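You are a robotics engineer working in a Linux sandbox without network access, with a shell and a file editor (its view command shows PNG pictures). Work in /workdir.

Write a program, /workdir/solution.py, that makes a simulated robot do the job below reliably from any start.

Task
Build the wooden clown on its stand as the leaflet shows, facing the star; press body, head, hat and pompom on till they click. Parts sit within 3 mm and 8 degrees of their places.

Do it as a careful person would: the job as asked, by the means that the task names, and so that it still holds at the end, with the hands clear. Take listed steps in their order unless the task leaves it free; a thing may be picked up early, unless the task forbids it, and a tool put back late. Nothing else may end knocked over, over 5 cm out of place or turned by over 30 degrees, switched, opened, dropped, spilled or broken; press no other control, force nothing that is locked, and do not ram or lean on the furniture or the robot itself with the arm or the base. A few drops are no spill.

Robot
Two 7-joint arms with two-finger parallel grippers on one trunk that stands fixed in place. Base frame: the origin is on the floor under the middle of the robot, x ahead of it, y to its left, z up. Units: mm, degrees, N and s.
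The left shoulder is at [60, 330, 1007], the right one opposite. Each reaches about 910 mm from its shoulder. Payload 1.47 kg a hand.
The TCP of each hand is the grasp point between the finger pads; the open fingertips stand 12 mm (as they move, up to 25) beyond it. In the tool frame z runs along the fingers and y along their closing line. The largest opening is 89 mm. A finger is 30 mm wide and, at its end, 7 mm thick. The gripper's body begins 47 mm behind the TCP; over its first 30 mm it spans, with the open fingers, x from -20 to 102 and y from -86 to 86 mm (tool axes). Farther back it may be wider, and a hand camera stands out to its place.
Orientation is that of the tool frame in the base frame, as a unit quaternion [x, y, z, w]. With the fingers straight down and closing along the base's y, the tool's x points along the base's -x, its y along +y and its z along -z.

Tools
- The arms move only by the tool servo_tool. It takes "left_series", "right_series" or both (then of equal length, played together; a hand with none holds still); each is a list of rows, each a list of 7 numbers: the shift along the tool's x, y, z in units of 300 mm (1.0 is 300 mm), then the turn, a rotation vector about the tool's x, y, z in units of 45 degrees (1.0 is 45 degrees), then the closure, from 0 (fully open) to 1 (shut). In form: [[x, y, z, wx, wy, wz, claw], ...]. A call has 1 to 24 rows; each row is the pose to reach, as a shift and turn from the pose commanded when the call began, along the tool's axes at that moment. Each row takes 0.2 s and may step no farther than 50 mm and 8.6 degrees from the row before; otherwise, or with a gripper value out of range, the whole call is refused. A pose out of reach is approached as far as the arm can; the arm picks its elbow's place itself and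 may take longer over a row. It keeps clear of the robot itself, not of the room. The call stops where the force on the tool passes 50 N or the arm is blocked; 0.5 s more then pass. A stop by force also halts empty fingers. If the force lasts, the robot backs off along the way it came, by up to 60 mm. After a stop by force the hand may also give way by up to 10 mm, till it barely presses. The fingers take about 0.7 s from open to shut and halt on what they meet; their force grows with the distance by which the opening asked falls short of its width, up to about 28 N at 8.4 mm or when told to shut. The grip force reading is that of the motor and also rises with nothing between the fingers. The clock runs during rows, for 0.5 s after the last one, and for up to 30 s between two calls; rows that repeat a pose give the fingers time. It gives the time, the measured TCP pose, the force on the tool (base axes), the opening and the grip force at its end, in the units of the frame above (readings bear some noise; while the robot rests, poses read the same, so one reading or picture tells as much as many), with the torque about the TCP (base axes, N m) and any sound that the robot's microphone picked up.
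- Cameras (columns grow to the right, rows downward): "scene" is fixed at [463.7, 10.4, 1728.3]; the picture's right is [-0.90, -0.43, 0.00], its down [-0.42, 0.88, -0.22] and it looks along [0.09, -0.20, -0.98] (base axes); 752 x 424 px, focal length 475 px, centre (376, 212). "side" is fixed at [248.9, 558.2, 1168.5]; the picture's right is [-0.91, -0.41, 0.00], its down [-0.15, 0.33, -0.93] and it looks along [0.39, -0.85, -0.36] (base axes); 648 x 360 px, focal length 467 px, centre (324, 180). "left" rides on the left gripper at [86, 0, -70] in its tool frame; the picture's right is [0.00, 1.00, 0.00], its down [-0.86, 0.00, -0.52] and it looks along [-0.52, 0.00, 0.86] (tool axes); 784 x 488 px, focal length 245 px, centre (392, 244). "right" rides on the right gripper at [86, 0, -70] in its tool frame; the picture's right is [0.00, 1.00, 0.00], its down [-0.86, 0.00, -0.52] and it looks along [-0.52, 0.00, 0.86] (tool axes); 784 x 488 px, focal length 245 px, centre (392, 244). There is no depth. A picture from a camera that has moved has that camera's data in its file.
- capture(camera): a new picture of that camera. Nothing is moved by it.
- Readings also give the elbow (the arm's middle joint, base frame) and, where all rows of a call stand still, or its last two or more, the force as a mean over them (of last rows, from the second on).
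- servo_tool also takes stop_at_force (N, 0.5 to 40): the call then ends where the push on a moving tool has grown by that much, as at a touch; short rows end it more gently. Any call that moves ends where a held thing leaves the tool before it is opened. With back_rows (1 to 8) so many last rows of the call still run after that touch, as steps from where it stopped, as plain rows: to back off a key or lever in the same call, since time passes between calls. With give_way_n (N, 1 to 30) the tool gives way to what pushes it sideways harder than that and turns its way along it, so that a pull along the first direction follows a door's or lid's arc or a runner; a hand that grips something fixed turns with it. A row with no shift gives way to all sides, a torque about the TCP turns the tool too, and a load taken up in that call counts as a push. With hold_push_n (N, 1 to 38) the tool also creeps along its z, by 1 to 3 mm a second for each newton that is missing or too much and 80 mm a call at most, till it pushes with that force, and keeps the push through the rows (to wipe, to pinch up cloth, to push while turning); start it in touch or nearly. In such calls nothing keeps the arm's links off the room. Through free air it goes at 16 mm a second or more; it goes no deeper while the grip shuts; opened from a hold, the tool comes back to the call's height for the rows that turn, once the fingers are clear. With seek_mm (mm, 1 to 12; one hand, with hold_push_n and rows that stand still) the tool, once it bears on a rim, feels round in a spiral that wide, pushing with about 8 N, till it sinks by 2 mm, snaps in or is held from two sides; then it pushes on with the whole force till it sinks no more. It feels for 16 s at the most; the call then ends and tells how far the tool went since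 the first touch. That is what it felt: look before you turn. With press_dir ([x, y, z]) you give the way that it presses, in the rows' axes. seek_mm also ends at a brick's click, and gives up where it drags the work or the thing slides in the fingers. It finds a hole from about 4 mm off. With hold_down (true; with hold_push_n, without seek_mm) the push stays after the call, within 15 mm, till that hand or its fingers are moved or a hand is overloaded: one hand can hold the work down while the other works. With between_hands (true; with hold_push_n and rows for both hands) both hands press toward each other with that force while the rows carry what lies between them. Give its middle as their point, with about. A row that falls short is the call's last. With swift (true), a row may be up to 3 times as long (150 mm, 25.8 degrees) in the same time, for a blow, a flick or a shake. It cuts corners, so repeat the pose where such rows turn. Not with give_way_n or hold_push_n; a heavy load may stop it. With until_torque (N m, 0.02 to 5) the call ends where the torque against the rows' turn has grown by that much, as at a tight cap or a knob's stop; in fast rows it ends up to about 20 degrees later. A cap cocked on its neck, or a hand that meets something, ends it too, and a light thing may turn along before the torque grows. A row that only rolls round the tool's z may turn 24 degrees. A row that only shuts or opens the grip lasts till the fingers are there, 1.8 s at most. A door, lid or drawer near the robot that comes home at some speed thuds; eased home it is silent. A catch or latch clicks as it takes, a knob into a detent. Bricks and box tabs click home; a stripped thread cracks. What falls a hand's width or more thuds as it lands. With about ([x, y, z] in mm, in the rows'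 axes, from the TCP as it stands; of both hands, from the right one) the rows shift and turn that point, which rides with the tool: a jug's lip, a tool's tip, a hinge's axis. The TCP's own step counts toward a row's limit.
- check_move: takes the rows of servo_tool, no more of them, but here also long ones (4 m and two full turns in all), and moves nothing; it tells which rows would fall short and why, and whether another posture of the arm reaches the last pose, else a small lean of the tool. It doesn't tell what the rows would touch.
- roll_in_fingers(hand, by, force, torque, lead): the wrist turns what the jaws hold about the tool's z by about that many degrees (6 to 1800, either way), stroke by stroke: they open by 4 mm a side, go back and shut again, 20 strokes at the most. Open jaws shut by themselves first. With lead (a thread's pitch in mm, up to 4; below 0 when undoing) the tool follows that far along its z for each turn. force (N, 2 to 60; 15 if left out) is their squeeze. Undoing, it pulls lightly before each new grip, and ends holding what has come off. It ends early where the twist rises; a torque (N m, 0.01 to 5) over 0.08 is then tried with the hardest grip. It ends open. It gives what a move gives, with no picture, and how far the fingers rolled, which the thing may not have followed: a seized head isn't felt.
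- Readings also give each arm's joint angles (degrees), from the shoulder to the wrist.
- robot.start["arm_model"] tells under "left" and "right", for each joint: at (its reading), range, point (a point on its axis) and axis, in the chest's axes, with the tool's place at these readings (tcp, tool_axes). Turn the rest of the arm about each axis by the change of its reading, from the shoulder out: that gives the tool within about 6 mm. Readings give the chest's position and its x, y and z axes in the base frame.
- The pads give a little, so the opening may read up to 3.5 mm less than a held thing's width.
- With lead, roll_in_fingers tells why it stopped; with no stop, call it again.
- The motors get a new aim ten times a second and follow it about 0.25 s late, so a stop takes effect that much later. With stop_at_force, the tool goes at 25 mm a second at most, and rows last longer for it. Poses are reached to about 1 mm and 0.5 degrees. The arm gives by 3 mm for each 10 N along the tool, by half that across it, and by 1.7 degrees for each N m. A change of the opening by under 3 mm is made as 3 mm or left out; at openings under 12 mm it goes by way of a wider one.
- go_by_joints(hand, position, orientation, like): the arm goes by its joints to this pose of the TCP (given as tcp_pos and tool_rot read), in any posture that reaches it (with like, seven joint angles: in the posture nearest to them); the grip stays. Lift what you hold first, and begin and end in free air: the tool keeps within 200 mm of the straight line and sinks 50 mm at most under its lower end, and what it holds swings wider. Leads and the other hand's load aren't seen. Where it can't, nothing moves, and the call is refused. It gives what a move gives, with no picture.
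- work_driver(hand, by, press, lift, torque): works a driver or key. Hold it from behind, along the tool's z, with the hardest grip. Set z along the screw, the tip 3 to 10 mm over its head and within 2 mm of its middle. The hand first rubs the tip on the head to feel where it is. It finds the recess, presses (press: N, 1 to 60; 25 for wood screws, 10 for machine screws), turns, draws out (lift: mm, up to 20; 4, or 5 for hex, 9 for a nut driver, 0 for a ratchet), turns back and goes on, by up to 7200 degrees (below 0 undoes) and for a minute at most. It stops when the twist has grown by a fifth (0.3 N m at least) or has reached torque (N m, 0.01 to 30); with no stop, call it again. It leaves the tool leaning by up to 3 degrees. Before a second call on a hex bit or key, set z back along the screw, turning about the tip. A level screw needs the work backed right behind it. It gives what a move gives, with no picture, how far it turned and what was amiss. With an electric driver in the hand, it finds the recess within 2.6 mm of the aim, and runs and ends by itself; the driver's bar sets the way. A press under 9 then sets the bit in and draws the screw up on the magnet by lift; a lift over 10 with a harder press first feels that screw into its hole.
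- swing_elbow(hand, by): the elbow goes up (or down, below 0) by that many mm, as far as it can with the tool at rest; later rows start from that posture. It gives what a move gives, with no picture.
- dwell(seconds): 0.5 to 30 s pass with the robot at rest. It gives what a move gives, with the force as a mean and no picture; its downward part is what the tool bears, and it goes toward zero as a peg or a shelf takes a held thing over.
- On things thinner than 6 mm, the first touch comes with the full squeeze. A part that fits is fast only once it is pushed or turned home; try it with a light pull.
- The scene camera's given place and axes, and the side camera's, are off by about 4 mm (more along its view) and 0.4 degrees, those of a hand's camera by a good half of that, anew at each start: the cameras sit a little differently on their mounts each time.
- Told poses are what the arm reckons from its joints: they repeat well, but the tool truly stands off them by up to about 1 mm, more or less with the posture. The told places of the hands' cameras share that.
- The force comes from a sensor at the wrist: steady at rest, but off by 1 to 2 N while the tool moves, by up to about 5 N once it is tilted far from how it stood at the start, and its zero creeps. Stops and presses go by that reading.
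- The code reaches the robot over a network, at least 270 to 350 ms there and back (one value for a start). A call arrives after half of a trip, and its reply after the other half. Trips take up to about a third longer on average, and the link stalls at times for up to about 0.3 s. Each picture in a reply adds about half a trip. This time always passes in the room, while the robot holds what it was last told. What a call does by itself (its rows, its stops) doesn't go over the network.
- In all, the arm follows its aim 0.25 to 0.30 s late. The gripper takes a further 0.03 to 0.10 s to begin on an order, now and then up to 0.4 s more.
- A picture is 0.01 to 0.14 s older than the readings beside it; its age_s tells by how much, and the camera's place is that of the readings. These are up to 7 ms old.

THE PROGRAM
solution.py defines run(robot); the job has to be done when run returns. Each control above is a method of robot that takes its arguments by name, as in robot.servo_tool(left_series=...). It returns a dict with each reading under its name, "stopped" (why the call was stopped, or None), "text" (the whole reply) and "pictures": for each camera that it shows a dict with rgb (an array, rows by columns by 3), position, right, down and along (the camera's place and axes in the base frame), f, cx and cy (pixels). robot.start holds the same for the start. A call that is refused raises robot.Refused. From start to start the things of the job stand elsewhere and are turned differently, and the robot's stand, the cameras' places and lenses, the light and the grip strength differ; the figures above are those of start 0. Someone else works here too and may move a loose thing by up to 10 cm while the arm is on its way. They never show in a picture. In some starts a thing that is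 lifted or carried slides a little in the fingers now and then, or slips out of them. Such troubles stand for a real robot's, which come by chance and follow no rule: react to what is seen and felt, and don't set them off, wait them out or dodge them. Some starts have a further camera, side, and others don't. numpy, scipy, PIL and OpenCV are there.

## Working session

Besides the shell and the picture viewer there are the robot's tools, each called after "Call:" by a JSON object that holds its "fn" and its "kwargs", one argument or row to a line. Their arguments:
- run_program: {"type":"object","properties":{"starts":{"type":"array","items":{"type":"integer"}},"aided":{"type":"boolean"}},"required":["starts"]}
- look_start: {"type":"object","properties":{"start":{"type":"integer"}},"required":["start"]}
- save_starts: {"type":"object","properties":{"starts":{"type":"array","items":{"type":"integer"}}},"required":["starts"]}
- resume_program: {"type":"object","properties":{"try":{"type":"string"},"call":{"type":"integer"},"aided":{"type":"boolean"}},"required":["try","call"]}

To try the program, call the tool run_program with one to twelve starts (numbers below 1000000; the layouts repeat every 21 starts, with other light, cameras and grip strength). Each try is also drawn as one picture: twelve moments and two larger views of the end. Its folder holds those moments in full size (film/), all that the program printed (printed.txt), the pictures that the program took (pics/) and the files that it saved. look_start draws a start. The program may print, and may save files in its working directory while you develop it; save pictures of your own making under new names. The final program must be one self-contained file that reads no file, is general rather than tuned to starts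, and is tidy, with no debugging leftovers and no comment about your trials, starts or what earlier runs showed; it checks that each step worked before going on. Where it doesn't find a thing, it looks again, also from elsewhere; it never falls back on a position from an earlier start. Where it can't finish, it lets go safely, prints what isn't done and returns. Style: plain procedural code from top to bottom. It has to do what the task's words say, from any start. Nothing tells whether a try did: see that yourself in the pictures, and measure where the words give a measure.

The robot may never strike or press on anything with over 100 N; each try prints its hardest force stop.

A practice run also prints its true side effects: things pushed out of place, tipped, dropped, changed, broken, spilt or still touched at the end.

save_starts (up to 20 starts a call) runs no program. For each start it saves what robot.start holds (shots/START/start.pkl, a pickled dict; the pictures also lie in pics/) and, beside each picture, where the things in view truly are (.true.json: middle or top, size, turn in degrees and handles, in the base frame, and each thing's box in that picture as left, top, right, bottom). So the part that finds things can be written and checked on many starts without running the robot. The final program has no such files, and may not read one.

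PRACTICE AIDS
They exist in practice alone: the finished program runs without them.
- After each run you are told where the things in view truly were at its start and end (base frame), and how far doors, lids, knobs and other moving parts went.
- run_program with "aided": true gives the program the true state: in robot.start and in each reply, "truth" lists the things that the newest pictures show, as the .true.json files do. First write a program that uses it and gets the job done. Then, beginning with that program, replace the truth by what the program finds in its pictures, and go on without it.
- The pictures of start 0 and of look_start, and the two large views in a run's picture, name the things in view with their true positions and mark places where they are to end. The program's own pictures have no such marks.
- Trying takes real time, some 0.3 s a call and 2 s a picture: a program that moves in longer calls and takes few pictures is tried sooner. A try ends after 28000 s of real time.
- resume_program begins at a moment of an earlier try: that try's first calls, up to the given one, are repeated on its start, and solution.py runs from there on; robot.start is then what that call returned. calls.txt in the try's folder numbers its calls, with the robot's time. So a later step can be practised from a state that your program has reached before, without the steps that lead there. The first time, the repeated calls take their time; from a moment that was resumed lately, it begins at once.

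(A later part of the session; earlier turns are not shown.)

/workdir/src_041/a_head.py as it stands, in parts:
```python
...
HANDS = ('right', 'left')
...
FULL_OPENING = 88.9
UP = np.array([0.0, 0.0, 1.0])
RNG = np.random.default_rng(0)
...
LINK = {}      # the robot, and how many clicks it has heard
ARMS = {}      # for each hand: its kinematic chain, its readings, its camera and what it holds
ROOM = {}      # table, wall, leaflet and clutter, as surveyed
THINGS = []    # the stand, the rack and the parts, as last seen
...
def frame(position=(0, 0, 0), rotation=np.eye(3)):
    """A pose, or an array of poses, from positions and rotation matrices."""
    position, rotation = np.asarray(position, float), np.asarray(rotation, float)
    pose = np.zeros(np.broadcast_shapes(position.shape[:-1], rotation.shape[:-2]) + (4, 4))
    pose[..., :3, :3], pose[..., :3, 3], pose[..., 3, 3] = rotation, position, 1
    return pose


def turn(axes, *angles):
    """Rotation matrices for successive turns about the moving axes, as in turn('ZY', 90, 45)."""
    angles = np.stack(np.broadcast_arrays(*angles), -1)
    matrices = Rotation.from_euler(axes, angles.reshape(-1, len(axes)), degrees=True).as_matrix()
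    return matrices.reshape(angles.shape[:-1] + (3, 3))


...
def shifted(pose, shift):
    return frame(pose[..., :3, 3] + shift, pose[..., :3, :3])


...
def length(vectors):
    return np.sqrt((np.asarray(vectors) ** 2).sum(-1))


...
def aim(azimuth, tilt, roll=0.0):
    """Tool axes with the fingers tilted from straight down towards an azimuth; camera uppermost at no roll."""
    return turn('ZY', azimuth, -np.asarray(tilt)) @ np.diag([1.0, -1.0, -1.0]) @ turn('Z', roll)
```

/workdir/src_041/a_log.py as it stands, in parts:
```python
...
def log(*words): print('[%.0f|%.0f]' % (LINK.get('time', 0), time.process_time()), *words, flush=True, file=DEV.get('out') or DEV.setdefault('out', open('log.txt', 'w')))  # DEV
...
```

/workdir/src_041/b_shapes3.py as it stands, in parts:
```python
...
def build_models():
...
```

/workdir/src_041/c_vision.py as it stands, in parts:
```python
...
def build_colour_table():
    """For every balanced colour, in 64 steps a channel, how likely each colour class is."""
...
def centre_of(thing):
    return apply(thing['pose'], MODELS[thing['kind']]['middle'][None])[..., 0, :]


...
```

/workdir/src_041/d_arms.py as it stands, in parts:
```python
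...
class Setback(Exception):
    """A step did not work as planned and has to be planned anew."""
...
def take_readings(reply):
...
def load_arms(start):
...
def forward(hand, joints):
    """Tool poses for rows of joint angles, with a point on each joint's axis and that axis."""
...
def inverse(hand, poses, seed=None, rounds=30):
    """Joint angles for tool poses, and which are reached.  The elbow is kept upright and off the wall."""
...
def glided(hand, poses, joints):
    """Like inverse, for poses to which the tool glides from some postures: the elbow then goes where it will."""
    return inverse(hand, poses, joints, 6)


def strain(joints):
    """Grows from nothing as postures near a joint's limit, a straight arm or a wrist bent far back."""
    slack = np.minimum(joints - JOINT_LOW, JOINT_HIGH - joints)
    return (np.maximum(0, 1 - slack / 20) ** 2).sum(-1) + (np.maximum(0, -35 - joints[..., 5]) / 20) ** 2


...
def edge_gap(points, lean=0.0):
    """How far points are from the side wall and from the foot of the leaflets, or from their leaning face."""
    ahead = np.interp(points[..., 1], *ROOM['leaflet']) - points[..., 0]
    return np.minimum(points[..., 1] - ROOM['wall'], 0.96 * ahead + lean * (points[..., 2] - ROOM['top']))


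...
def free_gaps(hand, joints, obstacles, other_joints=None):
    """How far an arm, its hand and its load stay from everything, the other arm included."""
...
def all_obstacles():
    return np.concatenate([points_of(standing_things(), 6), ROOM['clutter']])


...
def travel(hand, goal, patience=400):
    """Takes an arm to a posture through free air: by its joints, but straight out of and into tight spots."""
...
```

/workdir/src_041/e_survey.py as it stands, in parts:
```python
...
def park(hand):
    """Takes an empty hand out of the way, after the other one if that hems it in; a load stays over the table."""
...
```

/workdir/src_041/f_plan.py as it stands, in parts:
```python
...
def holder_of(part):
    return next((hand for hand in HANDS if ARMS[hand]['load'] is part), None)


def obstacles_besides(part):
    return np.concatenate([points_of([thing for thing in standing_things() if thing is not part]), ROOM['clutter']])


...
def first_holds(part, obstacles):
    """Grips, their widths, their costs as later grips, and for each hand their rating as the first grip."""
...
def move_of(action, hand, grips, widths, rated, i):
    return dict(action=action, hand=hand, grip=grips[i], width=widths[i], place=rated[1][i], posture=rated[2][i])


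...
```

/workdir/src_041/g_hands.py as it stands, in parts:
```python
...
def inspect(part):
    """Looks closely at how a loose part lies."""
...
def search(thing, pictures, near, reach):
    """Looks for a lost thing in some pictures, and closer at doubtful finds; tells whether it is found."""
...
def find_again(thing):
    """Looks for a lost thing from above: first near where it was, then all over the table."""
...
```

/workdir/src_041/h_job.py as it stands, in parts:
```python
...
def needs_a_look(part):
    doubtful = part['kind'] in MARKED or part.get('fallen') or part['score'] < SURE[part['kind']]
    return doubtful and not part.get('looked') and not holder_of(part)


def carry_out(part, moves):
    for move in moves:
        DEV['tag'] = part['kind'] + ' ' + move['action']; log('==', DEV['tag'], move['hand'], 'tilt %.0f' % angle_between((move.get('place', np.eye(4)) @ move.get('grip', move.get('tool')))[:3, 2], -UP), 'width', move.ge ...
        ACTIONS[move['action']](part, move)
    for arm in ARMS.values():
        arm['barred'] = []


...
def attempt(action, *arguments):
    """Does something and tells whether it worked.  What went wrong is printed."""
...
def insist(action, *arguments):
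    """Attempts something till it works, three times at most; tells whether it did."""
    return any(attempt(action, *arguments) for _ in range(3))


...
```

```bash
cd /workdir && cat src/f_plan.py
```

```text
# ---------------------------------------------------------------- planning grips

TIP_SPOTS = ((0, 5.2), (0, 3.8), (11.2, 3.5), (-11.2, 3.5))    # on the pad: off its middle, and back from its tip
DEEP_SPOTS = ((0, 12), (0, 6), (8, 7), (-8, 7))
PINCHES = dict(     # where the pads meet a part, its width there, their closing line, an axis it may turn about, a cost
    shoe=[((0, 0, 6.5), 20.8, 0, None, 0), ((0, -9.4, 5.2), 23.0, 0, None, 0), ((0, -18.8, 5.2), 23.0, 0, None, 0.5),
          ((0, -10, 5.2), 40.9, 1, None, 2.5)],
    frill=[((0, 0, 6.5), 25.8, 0, None, 0)],
    bead=[((0, 0, 12), 25.6, 0, None, 0)],
    body=[((0, 0, 18), 58.4, 0, None, 0), ((0, 0, 18), 37.6, 1, None, 0)],
    arm=[((3, 0, 8), 15.0, 1, 0, 1.5), ((18, 0, 8), 14.2, 1, 0, 0), ((28, 0, 8), 13.6, 1, 0, 0),
         ((19.1, 0, 8), 53.8, 0, None, 1.5)],
    ruff=[((0, 0, 6.5), 53.0, 0, None, 0)],
    head=[((0, 0, 20), 46.4, 0, 2, 0)],
    hair=[((0, 0, 6.5), 44.0, 0, None, 0)],
    hat=[((0, 0, 6.5), 29.0, 0, None, 0)],
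    pompom=[((0, 0, 6.5), 17.0, 0, None, 0)],
    balloon=[((0, 0, 101), 26.7, 0, None, 0), ((0, 0, 64), 4.9, 0, None, 0), ((0, 0, 45), 4.9, 0, None, 0)])
PLAY = 8.0             # by so much the fingers open wider than a part, at least
BACK_OFF = 45.0        # from so far back along the fingers a hand comes in
HOVER = 14.0           # so high over its peg a part is lined up
LIFT = 35.0            # so high a part is raised before it is carried off
REGRIP_COST = 7.0


def grips_for(part):
    """Ways to hold a part: the tool's poses in the part's frame, the widths held, and a cost for slight holds."""
    kind, up = part['kind'], part['pose'][2, :3]
    spots = np.array(DEEP_SPOTS if kind in ('bead', 'body', 'head', 'balloon') else TIP_SPOTS, float)
    pitches = np.arange(0, 360, 15.0)
    found = []
    for middle, width, closing, axis, toll in PINCHES[kind]:
        lines = np.eye(3)[[closing]]
        if axis is not None:
            level = unit(np.cross(np.eye(3)[axis], up + 1e-3))
            lines = from_vector(np.arange(0, 180, 15.0)[:, None] * np.eye(3)[axis]) @ level
        down = np.eye(3)[2 if axis is None else axis] * -1
        axes = np.stack([np.cross(lines, down), lines, np.tile(down, (len(lines), 1))], -1)
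        axes = (axes[:, None, None] @ turn('YZ', pitches[:, None], np.array([0, 180]))).reshape(-1, 3, 3)
        held = frame(np.c_[-spots[:, 0], 0 * spots[:, 0], spots[:, 1] - fingertip(width)])
        tools = (frame(middle, axes[:, None]) @ held).reshape(-1, 4, 4)
        slight = np.tile(4 / np.minimum(15 - np.abs(spots[:, 0]), spots[:, 1]), len(axes))
        if kind == 'arm':
            pin = apply(invert(tools), MODELS[kind]['marks'])
            slight += 2 * ((np.abs(pin[..., 0]) < 17) & (pin[..., 2] < fingertip(width) + 2)).mean(1)
        fits = hand_gap(tools, width + 4, MODELS[kind]['points'][::2], 2) > 0.8
        found.append((tools[fits], np.full(fits.sum(), width), slight[fits] + toll))
    return [np.concatenate(column) for column in zip(*found)]


def odd_grips(part, count=1000):
    """Like grips_for, for a part that is hard to get at: any way from above in which the pads squeeze it squarely."""
    model = MODELS[part['kind']]
    points = model['points'][thin_out(model['points'], 2 + model['radius'] / 20)]
    tilts, lying = RNG.uniform(0, 75, count), apply(part['pose'], points)
    rolls = RNG.choice([0, 180], count) + RNG.uniform(-90, 90, count) * np.minimum(1, 12 / (tilts + 1))
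    axes = aim(RNG.uniform(-90, 90, count), tilts, rolls)
    tips = lying[RNG.integers(len(points), size=(2, count))].mean(0)
    tips += (axes @ RNG.uniform((-14, 0, 0), (14, 0, 12), (count, 3))[..., None])[..., 0]
    tips[:, 2] = np.maximum(tips[:, 2], lying[:, 2].min() + 2 + np.abs(axes[:, 2, :2]) @ (15.5, 22))
    tips, axes = apply(invert(part['pose']), tips), part['pose'][:3, :3].T @ axes
    local = apply(invert(frame(tips, axes)), points)
    margins = np.minimum(15 - np.abs(local[..., 0]), -local[..., 2])
    across = np.where((margins > 0) & (local[..., 2] > -38), local[..., 1], np.nan)
    across[:, 0] = np.where(np.isnan(across).all(1), 0, across[:, 0])
    sides = np.nanmin(across, 1), np.nanmax(across, 1)
    touching = [np.abs(across - side[:, None]) < 0.7 for side in sides]
    first, second = ((local * touch[..., None]).sum(1) / touch.sum(1)[:, None] for touch in touching)
    margins = np.minimum(*[np.where(touch, margins, 0).max(1) for touch in touching])
    widths = np.ceil((sides[1] - sides[0]) / 2) * 2
    skews = angle_between(second - first, (0, 1, 0))
    good = (margins > 3) & (skews < 22) & (widths > 3) & (widths < 70)
    tips, axes, widths = (tips + axes[:, :, 1] * (sides[0] + sides[1])[:, None] / 2)[good], axes[good], widths[good]
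    tools = backed(frame(tips, axes), fingertip(widths)[:, None])
    fits = np.zeros(len(tools), bool)
    for width in np.unique(widths):
        fits[widths == width] = hand_gap(tools[widths == width], width + 4, points, 2) > 0.8
    slight = 2 + (4 / np.maximum(margins, 1) + skews / 10)[good] + length(tips - model['middle']) / 15
    return tools[fits], widths[fits], slight[fits]


def flip(kind):
    """Turns a two-sided ring over, in its own frame."""
    return frame(2 * MODELS[kind]['middle'][2] * UP, turn('X', 180))


def alike_poses(kind, pose):
    """All the poses in which a part fills the same place."""
    if kind not in ROUND:
        return pose[None]
    up = pose[2, :3]
    spins = frame(rotation=turn('Z', np.arange(0, 360, 15.0) + (heading(up) + 90 if abs(up[2]) < 0.9 else 0)))
    return pose @ (np.r_[spins, spins @ flip(kind)] if kind in TWO_SIDED and up[2] < 0.7 else spins)


def rate(hand, tools, widths, obstacles, rise, alone=False):
    """What it costs a hand to hold something at each tool pose, to back off and to rise; and its postures."""
    costs, postures = np.full(len(tools), np.inf), np.zeros((len(tools), 7))
    wrists = backed(tools, 250)[:, :3, 3]
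    near = np.flatnonzero((length(wrists - ARMS[hand]['pivots'][1]) < 740) & (room_gap(wrists) > 55))
    smear = np.concatenate([obstacles - drop * UP for drop in np.linspace(0, rise, int(rise / 5) + 2)])
    smear = np.concatenate([obstacles, smear[thin_out(smear, 3)]])
    smear = smear[smear[:, 2] > ROOM['top']]
    for width in np.unique(widths[near]):
        live = near[widths[near] == width]
        for opening in (width, width + PLAY):
            corners = np.concatenate([piece['corners'] for piece in hand_pieces(opening)])
            live = live[room_gap(apply(tools[live], corners[:16])).min(1) > 1]
            live = live[room_gap(apply(tools[live], corners[16:])).min(1) > 3]
        if not len(live):
            continue
        joints, reached = inverse(hand, tools[live])
        live, joints = live[reached], joints[reached]
        gaps = np.full(len(live), 12.0)
        for opening in (width + PLAY, width):
            gaps = np.minimum(gaps, hand_gap(tools[live], opening, smear, 12))
            live, joints, gaps = live[gaps > 1], joints[gaps > 1], gaps[gaps > 1]
        if not len(live):
            continue
        fine = hand_gap(backed(tools[live], BACK_OFF / 2), width + PLAY, obstacles, 12) > 1
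        effort, room = 0, 60
        for poses in (tools[live], backed(tools[live], BACK_OFF), shifted(tools[live], rise * UP)):
            moved, reached = glided(hand, poses, joints)
            fine &= reached & (np.abs(moved - joints).max(1) < 40)
            effort = np.maximum(effort, strain(moved))
            room = np.minimum(room, arm_gaps(hand, moved, obstacles, None if alone else ARMS[OTHER[hand]]['parked']))
        sight = angle_between(tools[live, :3, :3] @ (-1, 0, 1), -UP)
        cost = (4 * effort + 3 * np.maximum(0, 1 - gaps / 8) ** 2 + 3 * np.maximum(0, 1 - room / 40) ** 2
                + 0.5 * (sight / 45) ** 2)
        costs[live], postures[live] = np.where(fine & (room > 8), cost, np.inf), joints
    return costs, postures


def rate_places(hand, places, grips, widths, obstacles, rise, load=None):
    """For rows of alike part poses and some grips: the least costs, with their part poses and postures.

    It costs more if the points of a load can't be brought in along the fingers.
    """
    tools = places[:, None] @ grips[None, :, None]
    shape, tools = tools.shape[:3], tools.reshape(-1, 4, 4)
    costs, postures = rate(hand, tools, np.broadcast_to(widths[:, None], shape).ravel(), obstacles, rise)
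    live = np.isfinite(costs)
    if load is not None and live.any():
        swept = load - tools[live, None, None, :3, 2] * np.arange(10, 61, 10)[:, None, None]
        costs[live] += 6 * (KDTree(obstacles).query(swept, distance_upper_bound=6)[0].min((1, 2)) < 6)
    costs = costs.reshape(shape)
    row, grip, best = np.arange(len(places))[:, None], np.arange(len(grips)), costs.argmin(2)
    return costs.min(2), places[row, best], postures.reshape(shape + (7,))[row, grip, best]


def seats_of(kind):
    return [frame(seat[:3], turn('Z', seat[3])) for seat in STEPS[kind]['seats']]


def holder_of(part):
    return next((hand for hand in HANDS if ARMS[hand]['load'] is part), None)


def obstacles_besides(part):
    return np.concatenate([points_of([thing for thing in standing_things() if thing is not part]), ROOM['clutter']])


def rate_seats(hand, part, seats, grips, widths):
    """Like rate_places, for the best of some seats.  A ring is let go just over its seat, or higher up at a cost."""
    kind, obstacles, entry = part['kind'], obstacles_besides(part), STEPS[part['kind']]['entry']
    costs, places, postures = np.full(len(grips), np.inf), np.zeros((len(grips), 4, 4)), np.zeros((len(grips), 7))
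    stick = seats[0][:3, 3] + np.arange(entry + HOVER, 125, 6)[:, None] * UP if kind == 'balloon' else None
    lowest, highest = 3 * (kind in TWO_SIDED), 22 if kind == 'shoe' else (entry - 7) * (kind in LOOSE)
    for drop in [drop for drop in (lowest, lowest + 6, 13, 22, 33) if drop <= highest]:
        toll = np.sqrt((drop - lowest) / 4) * (1 if kind in ROUND else 2.5)
        open_ = np.flatnonzero(costs > toll + 1)
        rows = np.concatenate([alike_poses(kind, shifted(seat, drop * UP)) for seat in seats])[None]
        rated = rate_places(hand, rows, grips[open_], widths[open_], obstacles, entry - drop + HOVER, stick)
        cost, place, posture = (column[0] for column in rated)
        better = cost + toll < costs[open_]
        chosen = open_[better]
        costs[chosen], places[chosen], postures[chosen] = cost[better] + toll, place[better], posture[better]
    return costs, places, postures


def free_spots(part, count):
    """Roomy spots on the table, within easy reach."""
    spots = np.mgrid[ROOM['front'] + 65:730:12, ROOM['wall'] + 110:170:12].reshape(2, -1).T
    taken = obstacles_besides(part)
    room = length(spots[:, None] - taken[thin_out(taken * [1, 1, 0], 6), :2]).min(1) - MODELS[part['kind']]['radius']
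    worth = np.where(room > 8, np.minimum(room, 50) - length(spots - (600, -90)) / 12, -np.inf)
    found = []
    while len(found) < count and np.isfinite(worth.max()):
        found.append(np.r_[spots[worth.argmax()], 0])
        worth[length(spots - found[-1][:2]) < 90] = -np.inf
    return found


def resting_places(part):
    """Rows of alike poses in which a part may be set down, what each costs, and the row in which it comes to rest.

    The hat may also be let go leaning on its brim, from where it drops upright.
    """
    kind = part['kind']
    rests, others = [np.eye(3)] * (kind not in ('arm', 'balloon')), MODELS[kind]['rests']
    while len(others) and len(rests) < 4:
        close = angle_between(others[:, None, 2], others[:, 2]) < 25
        common = close.sum(1).argmax()
        if all(angle_between(others[common, 2], rest[2]) > 40 for rest in rests) and not (
                kind in ROUND and any(abs(others[common, 2, 2] - rest[2, 2]) < 0.3 for rest in rests)):
            rests.append(others[common])
        others = others[~close[common]]
    rows, costs, ends, leans = [], [], [], (25, 35) * (kind == 'hat')
    for spot in free_spots(part, 3):
        upright = len(rows)
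        for rest, lean in [(rest, 0) for rest in rests] + [(turn('X', lean), lean) for lean in leans]:
            flat = abs(rest[2, 2]) > 0.95
            for yaw in [0] if flat and kind in ROUND else range(0, 360, 30):
                ends.append(upright if lean else len(rows))
                rows.append(alike_poses(kind, set_on_table(kind, turn('Z', yaw) @ rest, spot, 5 * (lean > 0))))
                costs.append(0.0 if flat else 2.0 + lean / 5)
    widest = max(map(len, rows), default=1)
    rows = np.array([np.resize(row, (widest, 4, 4)) for row in rows]).reshape(-1, widest, 4, 4)
    return rows, np.array(costs), np.array(ends, int)


def rate_meetings(grips, widths):
    """For each pair of grips what it costs that both hands hold the part at once."""
    gaps = np.full((len(grips), len(grips)), -1.0)
    apart = angle_between(grips[:, None, :3, 2], grips[:, :3, 2])
    for width in np.unique(widths):
        for i in np.flatnonzero(widths == width):
            others = np.flatnonzero(apart[i] > 80)
            points = hand_points(width + PLAY)
            points = apply(grips[i], points[(points[:, 2] > -12) | (np.arange(len(points)) % 4 == 0)])
            for other in np.unique(widths[others]):
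                same = others[widths[others] == other]
                gaps[i, same] = hand_gap(grips[same], other + PLAY, points, 10)
    gaps = np.minimum(gaps, gaps.T)
    return np.where(gaps > 2.5, 4 * np.maximum(0, 1 - gaps / 9) ** 2 + ((apart - 150) / 60) ** 2, np.inf)


def first_holds(part, obstacles):
    """Grips, their widths, their costs as later grips, and for each hand their rating as the first grip."""
    grips, widths, slight = grips_for(part)
    hand = holder_of(part)
    if hand:
        grips, widths = np.r_[[invert(ARMS[hand]['grip'])], grips], np.r_[ARMS[hand]['width'], widths]
        costs = np.r_[0, np.full(len(slight), np.inf)]
        return grips, widths, np.r_[np.inf, slight], {hand: [costs], OTHER[hand]: [costs + np.inf]}
    plain, rounds = len(grips), 12 + 4 * min(part.get('setbacks', 0), 4)
    picks = rate_picks(part, alike_poses(part['kind'], part['pose']), grips, widths, slight, obstacles)
    if min(picks[hand][0].min() for hand in HANDS) > 6:
        odd = [np.concatenate(column) for column in zip(*[odd_grips(part) for _ in range(rounds)])]
        more = rate_picks(part, part['pose'][None], *odd, obstacles)
        grips, widths, slight = map(np.concatenate, zip((grips, widths, slight), odd))
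        picks = {hand: list(map(np.concatenate, zip(picks[hand], more[hand]))) for hand in HANDS}
    slight[plain:] = np.inf
    return grips, widths, slight, picks


def pick_cost(part, obstacles=None):
    picks = first_holds(part, obstacles_besides(part) if obstacles is None else obstacles)[3]
    return min(rating[0].min() for rating in picks.values())


def rate_picks(part, poses, grips, widths, slight, obstacles):
    """For each hand, how well some grips lift a part from where it lies.  After misses, chance has a say."""
    picks = {}
    for hand in HANDS:
        rated = rate_places(hand, poses[None], grips, widths, obstacles, LIFT)
        costs, places, postures = (column[0] for column in rated)
        picks[hand] = [costs + slight + part.get('misses', 0) * RNG.random(len(grips)), places, postures]
    return picks


def plan_moves(part, seats, shun_hold=False):
    """The cheapest way that takes a part to a seat, by way of other grips if need be, up to where it is let go.

    A move names an action ('pick', 'pass', 'set down' or 'mount'), the hand, the grip with its
    width and, except for passing, the part's pose and the arm's posture.  If there is no way, the
    part is at most picked up.  A hold that is shunned is changed before the part is mounted.
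    """
    grips, widths, slight, picks = first_holds(part, obstacles_besides(part))
    index = np.flatnonzero(np.isfinite(np.minimum(*[picks[hand][0] for hand in HANDS])))
    if not len(index):
        return []
    for regrip in (False, True):
        if regrip:
            spare = RNG.permutation(np.flatnonzero(np.isfinite(slight)))[:900]
            ranks = [picks[hand][0] for hand in HANDS] + [np.full(len(grips), np.inf) for hand in HANDS]
            for hand, rank in zip(HANDS, ranks[2:]):
                rank[spare] = rate_seats(hand, part, seats, grips[spare], widths[spare])[0] + slight[spare]
            best = [np.argsort(rank + 1.5 * RNG.random(len(rank)))[:min(50, np.isfinite(rank).sum())] for rank in ranks]
            index = np.unique(np.concatenate(best + [spare[:50]]))
        mounts = {hand: rate_seats(hand, part, seats, grips[index], widths[index]) for hand in HANDS}
        if shun_hold:
            mounts[holder_of(part)][0][0] = np.inf
        ways = {hand: mounts[hand][0][None] for hand in HANDS}
        if regrip:
            places, tolls, ends = resting_places(part)
            rests = {hand: rate_places(hand, places, grips[index], widths[index], obstacles_besides(part), LIFT)
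                     for hand in HANDS}
            meetings = rate_meetings(grips[index], widths[index])
            for _ in range(3):
                onward = {hand: ways[hand].min(0) + slight[index] + REGRIP_COST for hand in HANDS}
                from_rest = tolls + np.minimum(*[(rests[hand][0] + onward[hand]).min(1) for hand in HANDS])[ends]
                ways = {hand: np.r_[mounts[hand][0][None], meetings.T + onward[OTHER[hand]][:, None],
                                    rests[hand][0] + from_rest[:, None]] for hand in HANDS}
        totals = np.array([picks[hand][0][index] + ways[hand].min(0) for hand in HANDS])
        if totals.min() < REGRIP_COST + 3 * (not holder_of(part)):
            break
    if not np.isfinite(totals.min()):
        hand = min(HANDS, key=lambda hand: picks[hand][0].min())
        return [] if holder_of(part) else [move_of('pick', hand, grips, widths, picks[hand], picks[hand][0].argmin())]
    side, i = np.unravel_index(totals.argmin(), totals.shape)
    hand = HANDS[side]
    log('plan', part['kind'], hand, 'total %.1f' % totals.min(), 'first %.1f' % picks[hand][0][index[i]], 'grips', len(grips), len(index))  # DEV
    moves = [] if holder_of(part) else [move_of('pick', hand, grips, widths, picks[hand], index[i])]
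    while 0 < ways[hand][:, i].argmin() <= len(index):
        hand, i = OTHER[hand], ways[hand][:, i].argmin() - 1
        moves.append(dict(action='pass', hand=hand, grip=grips[index[i]], width=widths[index[i]]))
    row = ways[hand][:, i].argmin() - 1 - len(index)
    action, rated = ('mount', mounts[hand]) if row < 0 else ('set down', [column[row] for column in rests[hand]])
    return moves + [move_of(action, hand, grips[index], widths[index], rated, i)]


def move_of(action, hand, grips, widths, rated, i):
    return dict(action=action, hand=hand, grip=grips[i], width=widths[i], place=rated[1][i], posture=rated[2][i])


def plan_aside(part):
    """Moves that take a part out of the way in good time, if the growing clown would hem it in."""
    kind, kinds = part['kind'], list(STEPS)
    earlier = kinds[:kinds.index(kind)]
    clown = [dict(kind=each, pose=the('stand')['pose'] @ seat) for each in earlier + ['arm'] * (kind == 'arm')
             for seat in seats_of(each)]
    coming = points_of(clown + [thing for thing in known_things(part) if thing['kind'] not in earlier])
    coming = np.concatenate([coming, ROOM['clutter']])
    limit = pick_cost(part, coming) - REGRIP_COST
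    if limit < 0:
        return []
    obstacles, choices = obstacles_besides(part), []
    grips, widths, _, picks = first_holds(part, obstacles)
    spots = [spot for spot in free_spots(part, 5) if length(spot[:2] - the('stand')['pose'][:2, 3]) > 120]
    axes = turn('Z', np.arange(0, 360, 20.0)) @ part['pose'][:3, :3]
    for hand in HANDS:
        index = np.argsort(picks[hand][0])[:min(40, (picks[hand][0] < limit).sum())]
        for spot in spots if len(index) else []:
            places = set_on_table(kind, axes, spot)[None]
            rated = [column[0] for column in rate_places(hand, places, grips[index], widths[index], obstacles, LIFT)]
            totals = picks[hand][0][index] + rated[0]
            i = totals.argmin()
            choices.append((totals[i], [move_of('pick', hand, grips, widths, picks[hand], index[i]),
                                        move_of('set down', hand, grips[index], widths[index], rated, i)]))
    cost, moves = min(choices, key=lambda choice: choice[0], default=(np.inf, []))
    log('aside', kind, 'limit %.1f cost %.1f' % (limit, cost))  # DEV
    if np.isfinite(cost):
        return moves
    return [move for move in plan_shove(part, coming) if move['frees'] or np.isinf(limit)] if limit > 3 else []


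def poking_axes(count, spread):
    """Tool axes that lean at random within some spread of azimuths, and the corners of the shut pads turned by them."""
    rolls = RNG.choice(4, count) * 90 + RNG.normal(0, 5, count)
    axes = aim(RNG.uniform(-spread, spread, count), RNG.uniform(0, 65, count), rolls)
    return axes, np.concatenate([piece['corners'] for piece in hand_pieces(0)[:2]]) @ np.swapaxes(axes, 1, 2)


def shoving_tools(own, way, count=1500):
    """Poses of the shut fingers for moving a part (its points) some way: behind it, or on it if it is low.

    Also gives how far each is behind the part, and a cost for narrow or glancing pushes.
    """
    middle, bottom, across = own.mean(0), own[:, 2].min(), np.cross(UP, way)
    crest = own[(own[:, 2] - 0.1 * length((own - middle)[:, :2]) ** 2).argmax()]
    axes, corners = poking_axes(count, 110)
    on_top = RNG.random(count) < 0.5 * (crest[2] - bottom < 18)
    behind, aside = RNG.uniform((5, -12), (25, 12), (count, 2)).T * ~on_top
    rear = middle + np.c_[-behind - ((middle - own) @ way).max(), aside] @ [way, across]
    rear[:, 2] = bottom
    lowest = corners[..., 2:] < corners[..., 2:].min(1, keepdims=True) + 1.5
    tools = frame(np.where(on_top[:, None], crest, rear) + 3 * UP - (corners * lowest).sum(1) / lowest.sum(1), axes)
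    costs = np.where(on_top, 3, 5 * (1 - np.abs(axes[:, :, 0] @ across)) + np.abs(aside) / 6)
    return tools, behind, np.where(on_top | (axes[:, :, 2] @ way > -0.5), costs + RNG.random(count), np.inf)


def best_stroke(own, obstacles, tools, slight, paths, on_top):
    """Of some strokes at a part (its points), each from a pose by a row of shifts, the one that a hand makes best."""
    shut, moves = np.zeros(len(tools)), []
    for hand in HANDS:
        costs, postures = rate(hand, tools, shut, np.r_[obstacles, own], 0)
        costs += slight
        for shifts in np.swapaxes(paths, 0, 1):
            live = np.isfinite(costs)
            costs[live] += rate(hand, shifted(tools, shifts)[live], shut[live], obstacles, 0)[0] / paths.shape[1]
        i = costs.argmin()
        moves.append(dict(action='shove', cost=costs[i], hand=hand, tool=tools[i], posture=postures[i], path=paths[i],
                          on_top=on_top[i]))
    return min(moves, key=lambda move: move['cost'])


def plan_shove(part, coming):
    """The best shove, as a list of one move or none, that frees a hemmed-in part of some coming obstacles."""
    model, start, own = MODELS[part['kind']], part['pose'], points_of([part])
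    obstacles, strokes, choices = obstacles_besides(part), np.arange(0, 76, 5.0), []
    near = obstacles[length(obstacles - centre_of(part)) < model['radius'] + 90]
    for way in turn('Z', np.arange(0, 360, 30.0) + heading(the('stand')['pose'][:3, 0]))[:, :, 0]:
        passed = shifted(start, strokes[:, None] * way)
        gaps = distance_to(model['core'], apply(invert(passed), near)).min(1, initial=20)
        ends = own[::10] + strokes[:, None, None] * way
        free = (gaps > min(gaps[0], 2) - 2) & (edge_gap(ends).min(1) > min(25, edge_gap(own).min() - 1))
        stroke = strokes[np.minimum.accumulate(free & (ends[..., 0].min(1) > ROOM['front'] + 45))].max(initial=0)
        if stroke < 25:
            continue
        tools, behind, slight = shoving_tools(own, way)
        paths = np.outer(stroke + np.maximum(0, behind - 8), (0.25, 0.5, 0.75, 1))[..., None] * way
        move = best_stroke(own, obstacles, tools, slight, paths, behind == 0)
        if np.isfinite(move['cost']):
            pushed = dict(part, pose=shifted(start, stroke * way))
            cost, apart = pick_cost(pushed, coming), length(centre_of(pushed) - centre_of(the('stand')))
            move.update(cost=move['cost'] + 2 * min(15, cost) - apart / 8, frees=np.isfinite(cost))
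            choices.append(move)
            log('shove', heading(way).round(), stroke, move['hand'], 'on top' * int(move['on_top']), 'cost %.1f' % move['cost'])  # DEV
    return sorted(choices, key=lambda move: move['cost'])[:1]


def plan_swivel(shoe, place, count=4000):
    """A stroke that pushes the toe of a placed shoe round its peg towards its place, clear of the other shoe."""
    side, toe, own = np.sign(shoe['seat'][0, 3]), MODELS['shoe']['pieces'][1], points_of([shoe])
    spin = side * ((side * misfit('shoe', shoe['pose'], place)[3] + 90) % 360 - 90)
    if 'goal' in DEV: spin = spin - side * DEV['goal']; place = place @ frame(rotation=turn('Z', side * DEV.pop('goal')))  # DEV
    obstacles = np.r_[obstacles_besides(shoe), own[length((own - place[:3, 3])[:, :2]) < 11]]
    for swing in np.clip(spin, (-60, -30), (60, 30)):
        poses = place @ frame(rotation=turn('Z', spin - np.linspace(0, swing, 5)))
        toes, rim = apply(poses, toe['middle'][None])[:, 0], apply(poses[0], toe['corners'])
        slants, dips = RNG.uniform((abs(swing) / 2 - 60, 0), (60 - abs(swing) / 2, 25), (count, 2)).T
        normals = turn('ZY', heading(toes[-1] - toes[0]) + slants, dips)[:, :, 0]
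        axes, corners = poking_axes(count, 180)
        tips = corners[np.arange(count), (corners * normals[:, None]).sum(2).argmax(1)]
        leads = unit(normals * [1, 1, 0])
        tools = frame(rim[(normals @ rim.T).argmin(1)] - tips - 7 * leads, axes)
        paths = 8.5 * leads[:, None] + toes - toes[0]        # a little past the touch, for the play on the peg
        move = best_stroke(own, obstacles, tools, (slants / 30) ** 2 + dips / 20, paths, np.zeros(count, bool))
        log('plan swivel', 'spin %.0f' % spin, swing, move['hand'], 'cost %.1f' % move['cost'], move['tool'][:3, 2], move['tool'][:3, 1], move['path'][0], move['path'][-1])  # DEV
        if np.isfinite(move['cost']):
            return dict(move, place=poses[-1], whole=swing == spin)
    raise Setback('no hand gets at the shoe in its place')


def plan_touch(part, grips, widths, slight, goal):
    """The best of some grips for taking a placed part where it is, and moving it a little to a goal."""
    lying, obstacles = alike_poses(part['kind'], part['pose'])[None], obstacles_besides(part)
    change, choices = goal @ invert(part['pose']), []
    for hand in HANDS:
        rated = [column[0] for column in rate_places(hand, lying, grips, widths, obstacles, 0)]
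        costs = rated[0] + slight + part.get('misses', 0) * RNG.random(len(grips))
        live = np.flatnonzero(np.isfinite(costs))
        costs[live] += rate(hand, change @ rated[1][live] @ grips[live], widths[live], obstacles, 0)[0]
        choices.append((costs.min(), move_of('pick', hand, grips, widths, rated, costs.argmin())))
    cost, move = min(choices, key=lambda choice: choice[0])
    log('plan touch', part['kind'], move['hand'], 'cost %.1f' % cost, 'tilt %.0f' % angle_between((move['place'] @ move['grip'])[:3, 2], -UP))  # DEV
    if not np.isfinite(cost):
        raise Setback('no hand gets at the %s in its place' % part['kind'])
    return move


def pressing_grips(kind):
    """Grips of the peg on top of a part in which the lowest edges of the fingertips bear on the part."""
    height, width = CLICKING[kind]
    azimuths, tilts, rolls = np.array(np.meshgrid(np.arange(0, 1 if kind in ROUND else 360, 15.0),
                                                  np.arange(10, 51, 10.0), (0.0, 180.0))).reshape(3, -1)
    corners = np.c_[np.where(rolls == 0, -14, 14), 0 * rolls, 0 * rolls + fingertip(width)]
    grips = frame((height + 1.2) * UP, aim(azimuths, tilts, rolls)) @ frame(-corners)
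    return grips, np.full(len(grips), width), tilts / 15
```

```bash
cd /workdir && cat > /tmp/s.py <<'E'
exec(open('/workdir/dev.py').read())
import re
load_arms(pickle.load(open('/workdir/shots/0/start.pkl','rb')))
for r in sorted(glob.glob('runs/041*')):
    L=open(r+'/log.txt').read().split('\n')
    for i,l in enumerate(L):
        m=re.search(r'SETBACK the (\w+) slipped out of the (\w+)',l)
        if not m: continue
        hops=[x for x in L[:i] if re.search(r'\] hop '+m[2],x)]
        arr=lambda s: np.array([float(v) for v in s.split()])
        q=[arr(re.search(r' q \[(.*?)\]',h)[1]) for h in hops[-2:]]
        dq=arr(re.search(r'dq \[(.*?)\]',hops[-1])[1])
        P=forward(m[2],np.array([q[0],q[1],q[1]+dq]))[0]
        f=next(x for x in L[i:] if 'found again '+m[1] in x)
        end=arr(re.search(r'found again \w+ \[(.*?)\]',f)[1])
        mv=[x for x in L[:i] if re.search(r'\] (hop|glide) '+m[2],x)][-2:]
        a,b=[arr(re.search(r'(hop|glide) \w+ \[(.*?)\]',x)[2]) for x in mv]
        print(r,m[1],'from',a,'to',b,'z',P[2,:3,2],'x',P[2,:3,0],'y',P[2,:3,1],'end',end,'d',end-b)
E
./py /tmp/s.py; cat x3.py; cat build.py; cat src/a_log.py
```

```text
runs/041_start169 bead from [559.1  90.1 806. ] to [635.4  -5.1 829.9] z [ 0.47 -0.18 -0.87] x [ 0.8  -0.32  0.5 ] y [-0.37 -0.93 -0.01] end [551.3  73.9 752.3] d [-84.1  79.  -77.6]
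runs/041_start170 arm from [ 578.8 -161.6  815.7] to [ 579.7 -162.8  816.2] z [-0.49  0.76 -0.43] x [-0.75 -0.61 -0.24] y [-0.44  0.21  0.87] end [538.7 -91.4 747.1] d [-41.   71.4 -69.1]
runs/041_start173 shoe from [ 716.4 -110.2  832.6] to [700.  -76.4 871.1] z [-0.03  0.43 -0.9 ] x [0.09 0.9  0.43] y [ 1.   -0.07 -0.07] end [ 639.9 -183.1  747.3] d [ -60.1 -106.7 -123.8]
runs/041_start173 shoe from [601.7 -47.5 882.3] to [642.9 -57.6 874.4] z [ 0.02 -0.26 -0.97] x [ 0.37 -0.9   0.24] y [-0.93 -0.36  0.08] end [584.6 -71.9 747.2] d [ -58.3  -14.3 -127.2]
runs/041_start177 shoe from [ 571.9 -351.1  800.9] to [ 646.2 -298.7  817.9] z [ 0.01 -0.01 -1.  ] x [0.96 0.29 0.  ] y [ 0.29 -0.96  0.01] end [ 611.2 -310.9  745.8] d [-35.  -12.2 -72.1]
runs/041_start179 arm from [ 583.5 -364.8  801.9] to [ 617.9 -207.2  815.3] z [-0.08  0.16 -0.98] x [ 0.73 -0.66 -0.17] y [-0.68 -0.73 -0.07] end [ 653.4 -266.4  747.9] d [ 35.5 -59.2 -67.4]
def run(robot):
    LINK['robot'] = robot
    build_models()
    build_colour_table()
    load_arms(robot.start)
    insist(survey, robot.start)
    part = min([t for t in known_things() if t['kind'] in STEPS and t['kind'] != 'balloon'], key=lambda t: edge_gap(centre_of(t)))
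    inspect(part)
    way = np.array([1.0, 0, 0]); own = points_of([part])
    stroke = edge_gap(centre_of(part)) - 2 + (int(robot.start['right_joint angles'][0] * 10) % 5)
    log('== victim', part['kind'], centre_of(part), 'stroke', stroke)
    tools, behind, slight = shoving_tools(own, way, 4000)
    slight[behind == 0] = np.inf
    paths = np.outer(stroke + behind, (0.25, 0.5, 0.75, 1))[..., None] * way
    move = best_stroke(own, obstacles_besides(part), tools, slight, paths, behind == 0)
    log('== stroke', move['cost'], move['path'][-1])
    if not np.isfinite(move['cost']): return
    make_stroke(move, part)
    part.update(misses=1, looked=False, fallen=True)
    log('== now recover')
    for i in range(14):
        if holder_of(part) or part.get('searches', 0) > 2:
            break
        def step():
            for thing in THINGS:
                if thing.get('lost'):
                    return find_again(thing)
            if needs_a_look(part):
                return inspect(part)
            moves = plan_moves(part, [place_of('stand' if 0 else 'frill', seats_of('frill')[0])], False) if 0 else []
            grips, widths, slight, picks = first_holds(part, obstacles_besides(part))
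            hand = min(HANDS, key=lambda hand: picks[hand][0].min())
            log('== pick cost', picks[hand][0].min(), truth_error(part), centre_of(part))
            if np.isfinite(picks[hand][0].min()) and part.get('misses', 0) < 4:
                moves = [move_of('pick', hand, grips, widths, picks[hand], picks[hand][0].argmin())]
            else:
                moves = plan_shove(part, obstacles_besides(part))
            if not moves:
                raise Setback('no hand gets at it')
            carry_out(part, moves)
        if not attempt(step):
            part['setbacks'] = part.get('setbacks', 0) + 1
    print('held by', holder_of(part))
    for hand in HANDS:
        insist(put_away, hand)
import sys,glob
final='final' in sys.argv
extra=[a for a in sys.argv[1:] if a.endswith('.py')]
parts=[]
for m in sorted(glob.glob('/workdir/src/*.py'))+extra:
    L=open(m).read().split('\n')
    if final: L=[l for l in L if not l.rstrip().endswith('# DEV')]
    t='\n'.join(L).strip('\n')
    if t: parts.append(t)
open('/workdir/solution.py','w').write('\n\n\n'.join(parts)+'\n')
compile(open('/workdir/solution.py').read(),'solution.py','exec')
print(sum(p.count('\n')+3 for p in parts),'lines')
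import json, time, pickle  # DEV
from PIL import Image  # DEV
np.set_printoptions(precision=1, suppress=True, linewidth=220)  # DEV
DEV = dict(count=0, tag='', t0=time.time())  # DEV
def log(*words): print('[%.0f|%.0f]' % (LINK.get('time', 0), time.process_time()), *words, flush=True, file=DEV.get('out') or DEV.setdefault('out', open('log.txt', 'w')))  # DEV
def remarks(reply): return ' | '.join(l for l in reply['text'].split('\n') if not l.startswith(('left_', 'right_', 'chest', 'time', 'truth')))[:400]  # DEV
def keep(picture, shot):  # DEV
    DEV['count'] += 1  # DEV
    picture['name'] = name = 'p%03d' % DEV['count']  # DEV
    DEV['truth'] = shot.get('truth')  # DEV
    Image.fromarray(picture['raw']).save(name + '.png', compress_level=1)  # DEV
    state = dict(hand=picture['hand'], told=picture['told'], pose=picture['pose'], f=picture['f'], centre=picture['centre'], truth=shot.get('truth'), tag=DEV['tag'], time=LINK['time'],  # DEV
                 arms={h: {k: ARMS[h].get(k) for k in ('pose', 'opening', 'joints', 'mount', 'table', 'grip')} for h in HANDS},  # DEV
                 things=[{k: v for k, v in t.items() if k in ('kind', 'pose', 'seat', 'lost', 'fallen', 'inspected', 'clicked', 'score', 'fault', 'misses')} for t in THINGS], room={k: v for k, v in ROOM.items() if k != 'clutter'}, loads={h: next((i for i, t in enumerate(THINGS) if t is ARMS[h]['load']), None) for h in HANDS})  # DEV
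    pickle.dump(state, open(name + '.pkl', 'wb'))  # DEV
    log('picture', name, picture['hand'], DEV['tag'])  # DEV
KIND = {'doll stand': 'stand', 'clown shoe': 'shoe', 'ankle frill': 'frill', 'striped leg bead': 'bead', 'clown body': 'body', 'clown arm': 'arm', 'neck ruff': 'ruff', 'clown head': 'head', 'yarn hair ring': 'hair', 'clown hat': 'hat', 'pompom': 'pompom', 'wooden balloon': 'balloon'}  # DEV
def true_of(thing):  # DEV
    here = apply(thing['pose'], MODELS[thing['kind']]['box'][None])[0]  # DEV
    return min([t for t in DEV.get('truth') or [] if KIND.get(t['name']) == thing['kind']], key=lambda t: length(here - t['centre']), default=None), here  # DEV
def truth_error(thing):  # DEV
    t, here = true_of(thing)  # DEV
    if t is None: return ''  # DEV
    return '<err %s tilt %.0f/%.0f yaw %.0f>' % (here - t['centre'], angle_between(thing['pose'][:3, 2], UP), t['tilt'], 0 if thing['kind'] in ROUND else (heading(thing['pose'][:3, 0]) - t['yaw'] + 180) % 360 - 180)  # DEV
def true_seat(thing):  # DEV
    t, s = true_of(thing)[0], true_of(the('stand'))[0]  # DEV
    if t is None or s is None: return ''  # DEV
    return '%s size %s tilt %s yaw %.0f' % ((np.array(t['centre']) - np.r_[s['centre'][:2], 740]) @ turn('Z', s['yaw']), t['size'], t['tilt'], (t['yaw'] - s['yaw'] + 180) % 360 - 180)  # DEV
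```

```bash
cd /workdir && rm -rf runs/028_* runs/029_* runs/03[0-6]_* && du -sh runs; cat > x4.py <<'E'
def truth_of(kind, near):
    shot = LINK['robot'].capture(camera='scene')
    c = [np.array(t['centre'], float) for t in shot['truth'] if KIND.get(t['name']) == kind]
    return shot['time'], min(c, key=lambda p: length(p - near), default=None)


def get(part):
    for i in range(8):
        if holder_of(part) or part.get('searches', 0) > 0:
            break
        def step():
            for thing in THINGS:
                if thing.get('lost') and thing.get('searches', 0) == 0:
                    return find_again(thing)
            if needs_a_look(part):
                return inspect(part)
            grips, widths, slight, picks = first_holds(part, obstacles_besides(part))
            hand = min(HANDS, key=lambda hand: picks[hand][0].min())
            if not np.isfinite(picks[hand][0].min()):
                part['searches'] = 1
                raise Setback('no hand gets at it')
            carry_out(part, [move_of('pick', hand, grips, widths, picks[hand], picks[hand][0].argmin())])
        attempt(step)
    return holder_of(part)


def drop(part, hand, speed, height):
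    arm = ARMS[hand]
    low = obstacles_besides(part)
    flat = KDTree(low[:, :2])
    best = None
    for _ in range(3000):
        spot = np.r_[RNG.uniform((560, -380), (720, 20)), ROOM['top'] + height]
        way = turn('Z', RNG.uniform(0, 360))[:, 0]
        line = spot + np.arange(-20, 300, 10)[:, None] * way
        ok = (flat.query(line[:, :2])[0] > 35) & (line[:, 0] > ROOM['front'] + 30) & (edge_gap(line) > 30)
        run_ = np.minimum.accumulate(ok).sum()
        if best is None or run_ > best[0] - 3:
            for _ in range(3):
                axes = aim(RNG.uniform(-40, 40), RNG.uniform(0, 30), RNG.choice([0, 180]))
                tools = frame(spot + np.linspace(-3, 2, 6)[:, None] * way * speed * 0.2, axes)
                j, r = inverse(hand, tools[:1])
                js, rs = glided(hand, tools, j[0]); js, rs = inverse(hand, tools, js, 6)
                if r[0] and rs.all() and (free_gaps(hand, js, all_obstacles()) > 12).all() and strain(js).max() < 0.5:
                    if best is None or run_ > best[0]: best = (run_, spot, way, j[0])
                    break
    run_, spot, way, j = best
    travel(hand, j)
    start = centre_of(part)
    step = way * speed * 0.2 @ arm['pose'][:3, :3] / 300
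    opened = 1 - (arm['width'] + 14) / FULL_OPENING
    rows = [[*(step * (i + 1)), 0, 0, 0, 1.0 if i < 3 else opened] for i in range(5)]
    arm['load'], arm['claw'] = None, opened
    reply = take_readings(LINK['robot'].servo_tool(**{hand + '_series': rows}))
    release = start + way * speed * 0.2 * 2.5
    near, track = release, []
    for i in range(3):
        t, p = truth_of(part['kind'], near)
        if p is not None: near = p
        track.append(None if p is None else ((p - release) @ np.array([way, np.cross(UP, way), UP]).T).round().tolist())
        LINK['robot'].dwell(seconds=1.0)
    park(hand)
    t, p = truth_of(part['kind'], near)
    end = None if p is None else ((p - release) @ np.array([way, np.cross(UP, way), UP]).T).round().tolist()
    print('DROP', part['kind'], 'v', speed, 'h', height, 'free', run_ * 10 - 20, 'track', track, 'end', end, 'at', p)
    part.update(lost=True, fallen=True, misses=0)
    if p is None or p[2] < 700:
        part['searches'] = 1
    else:
        part['pose'] = shifted(part['pose'], p - centre_of(part))


def run(robot):
    LINK['robot'] = robot
    build_models()
    build_colour_table()
    load_arms(robot.start)
    insist(survey, robot.start)
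    for speed, height in [(0, 70), (60, 70), (0, 140), (60, 140), (140, 70), (240, 70), (140, 140), (240, 140)]:
        for kind in ('head', 'bead'):
            for part in [t for t in THINGS if t['kind'] == kind and not t.get('searches')][:1]:
                hand = get(part)
                if hand:
                    attempt(drop, part, hand, speed, height)
                    attempt(empty_hands)
E
./py build.py x4.py
```

```text
5.2G	runs
3190 lines
```

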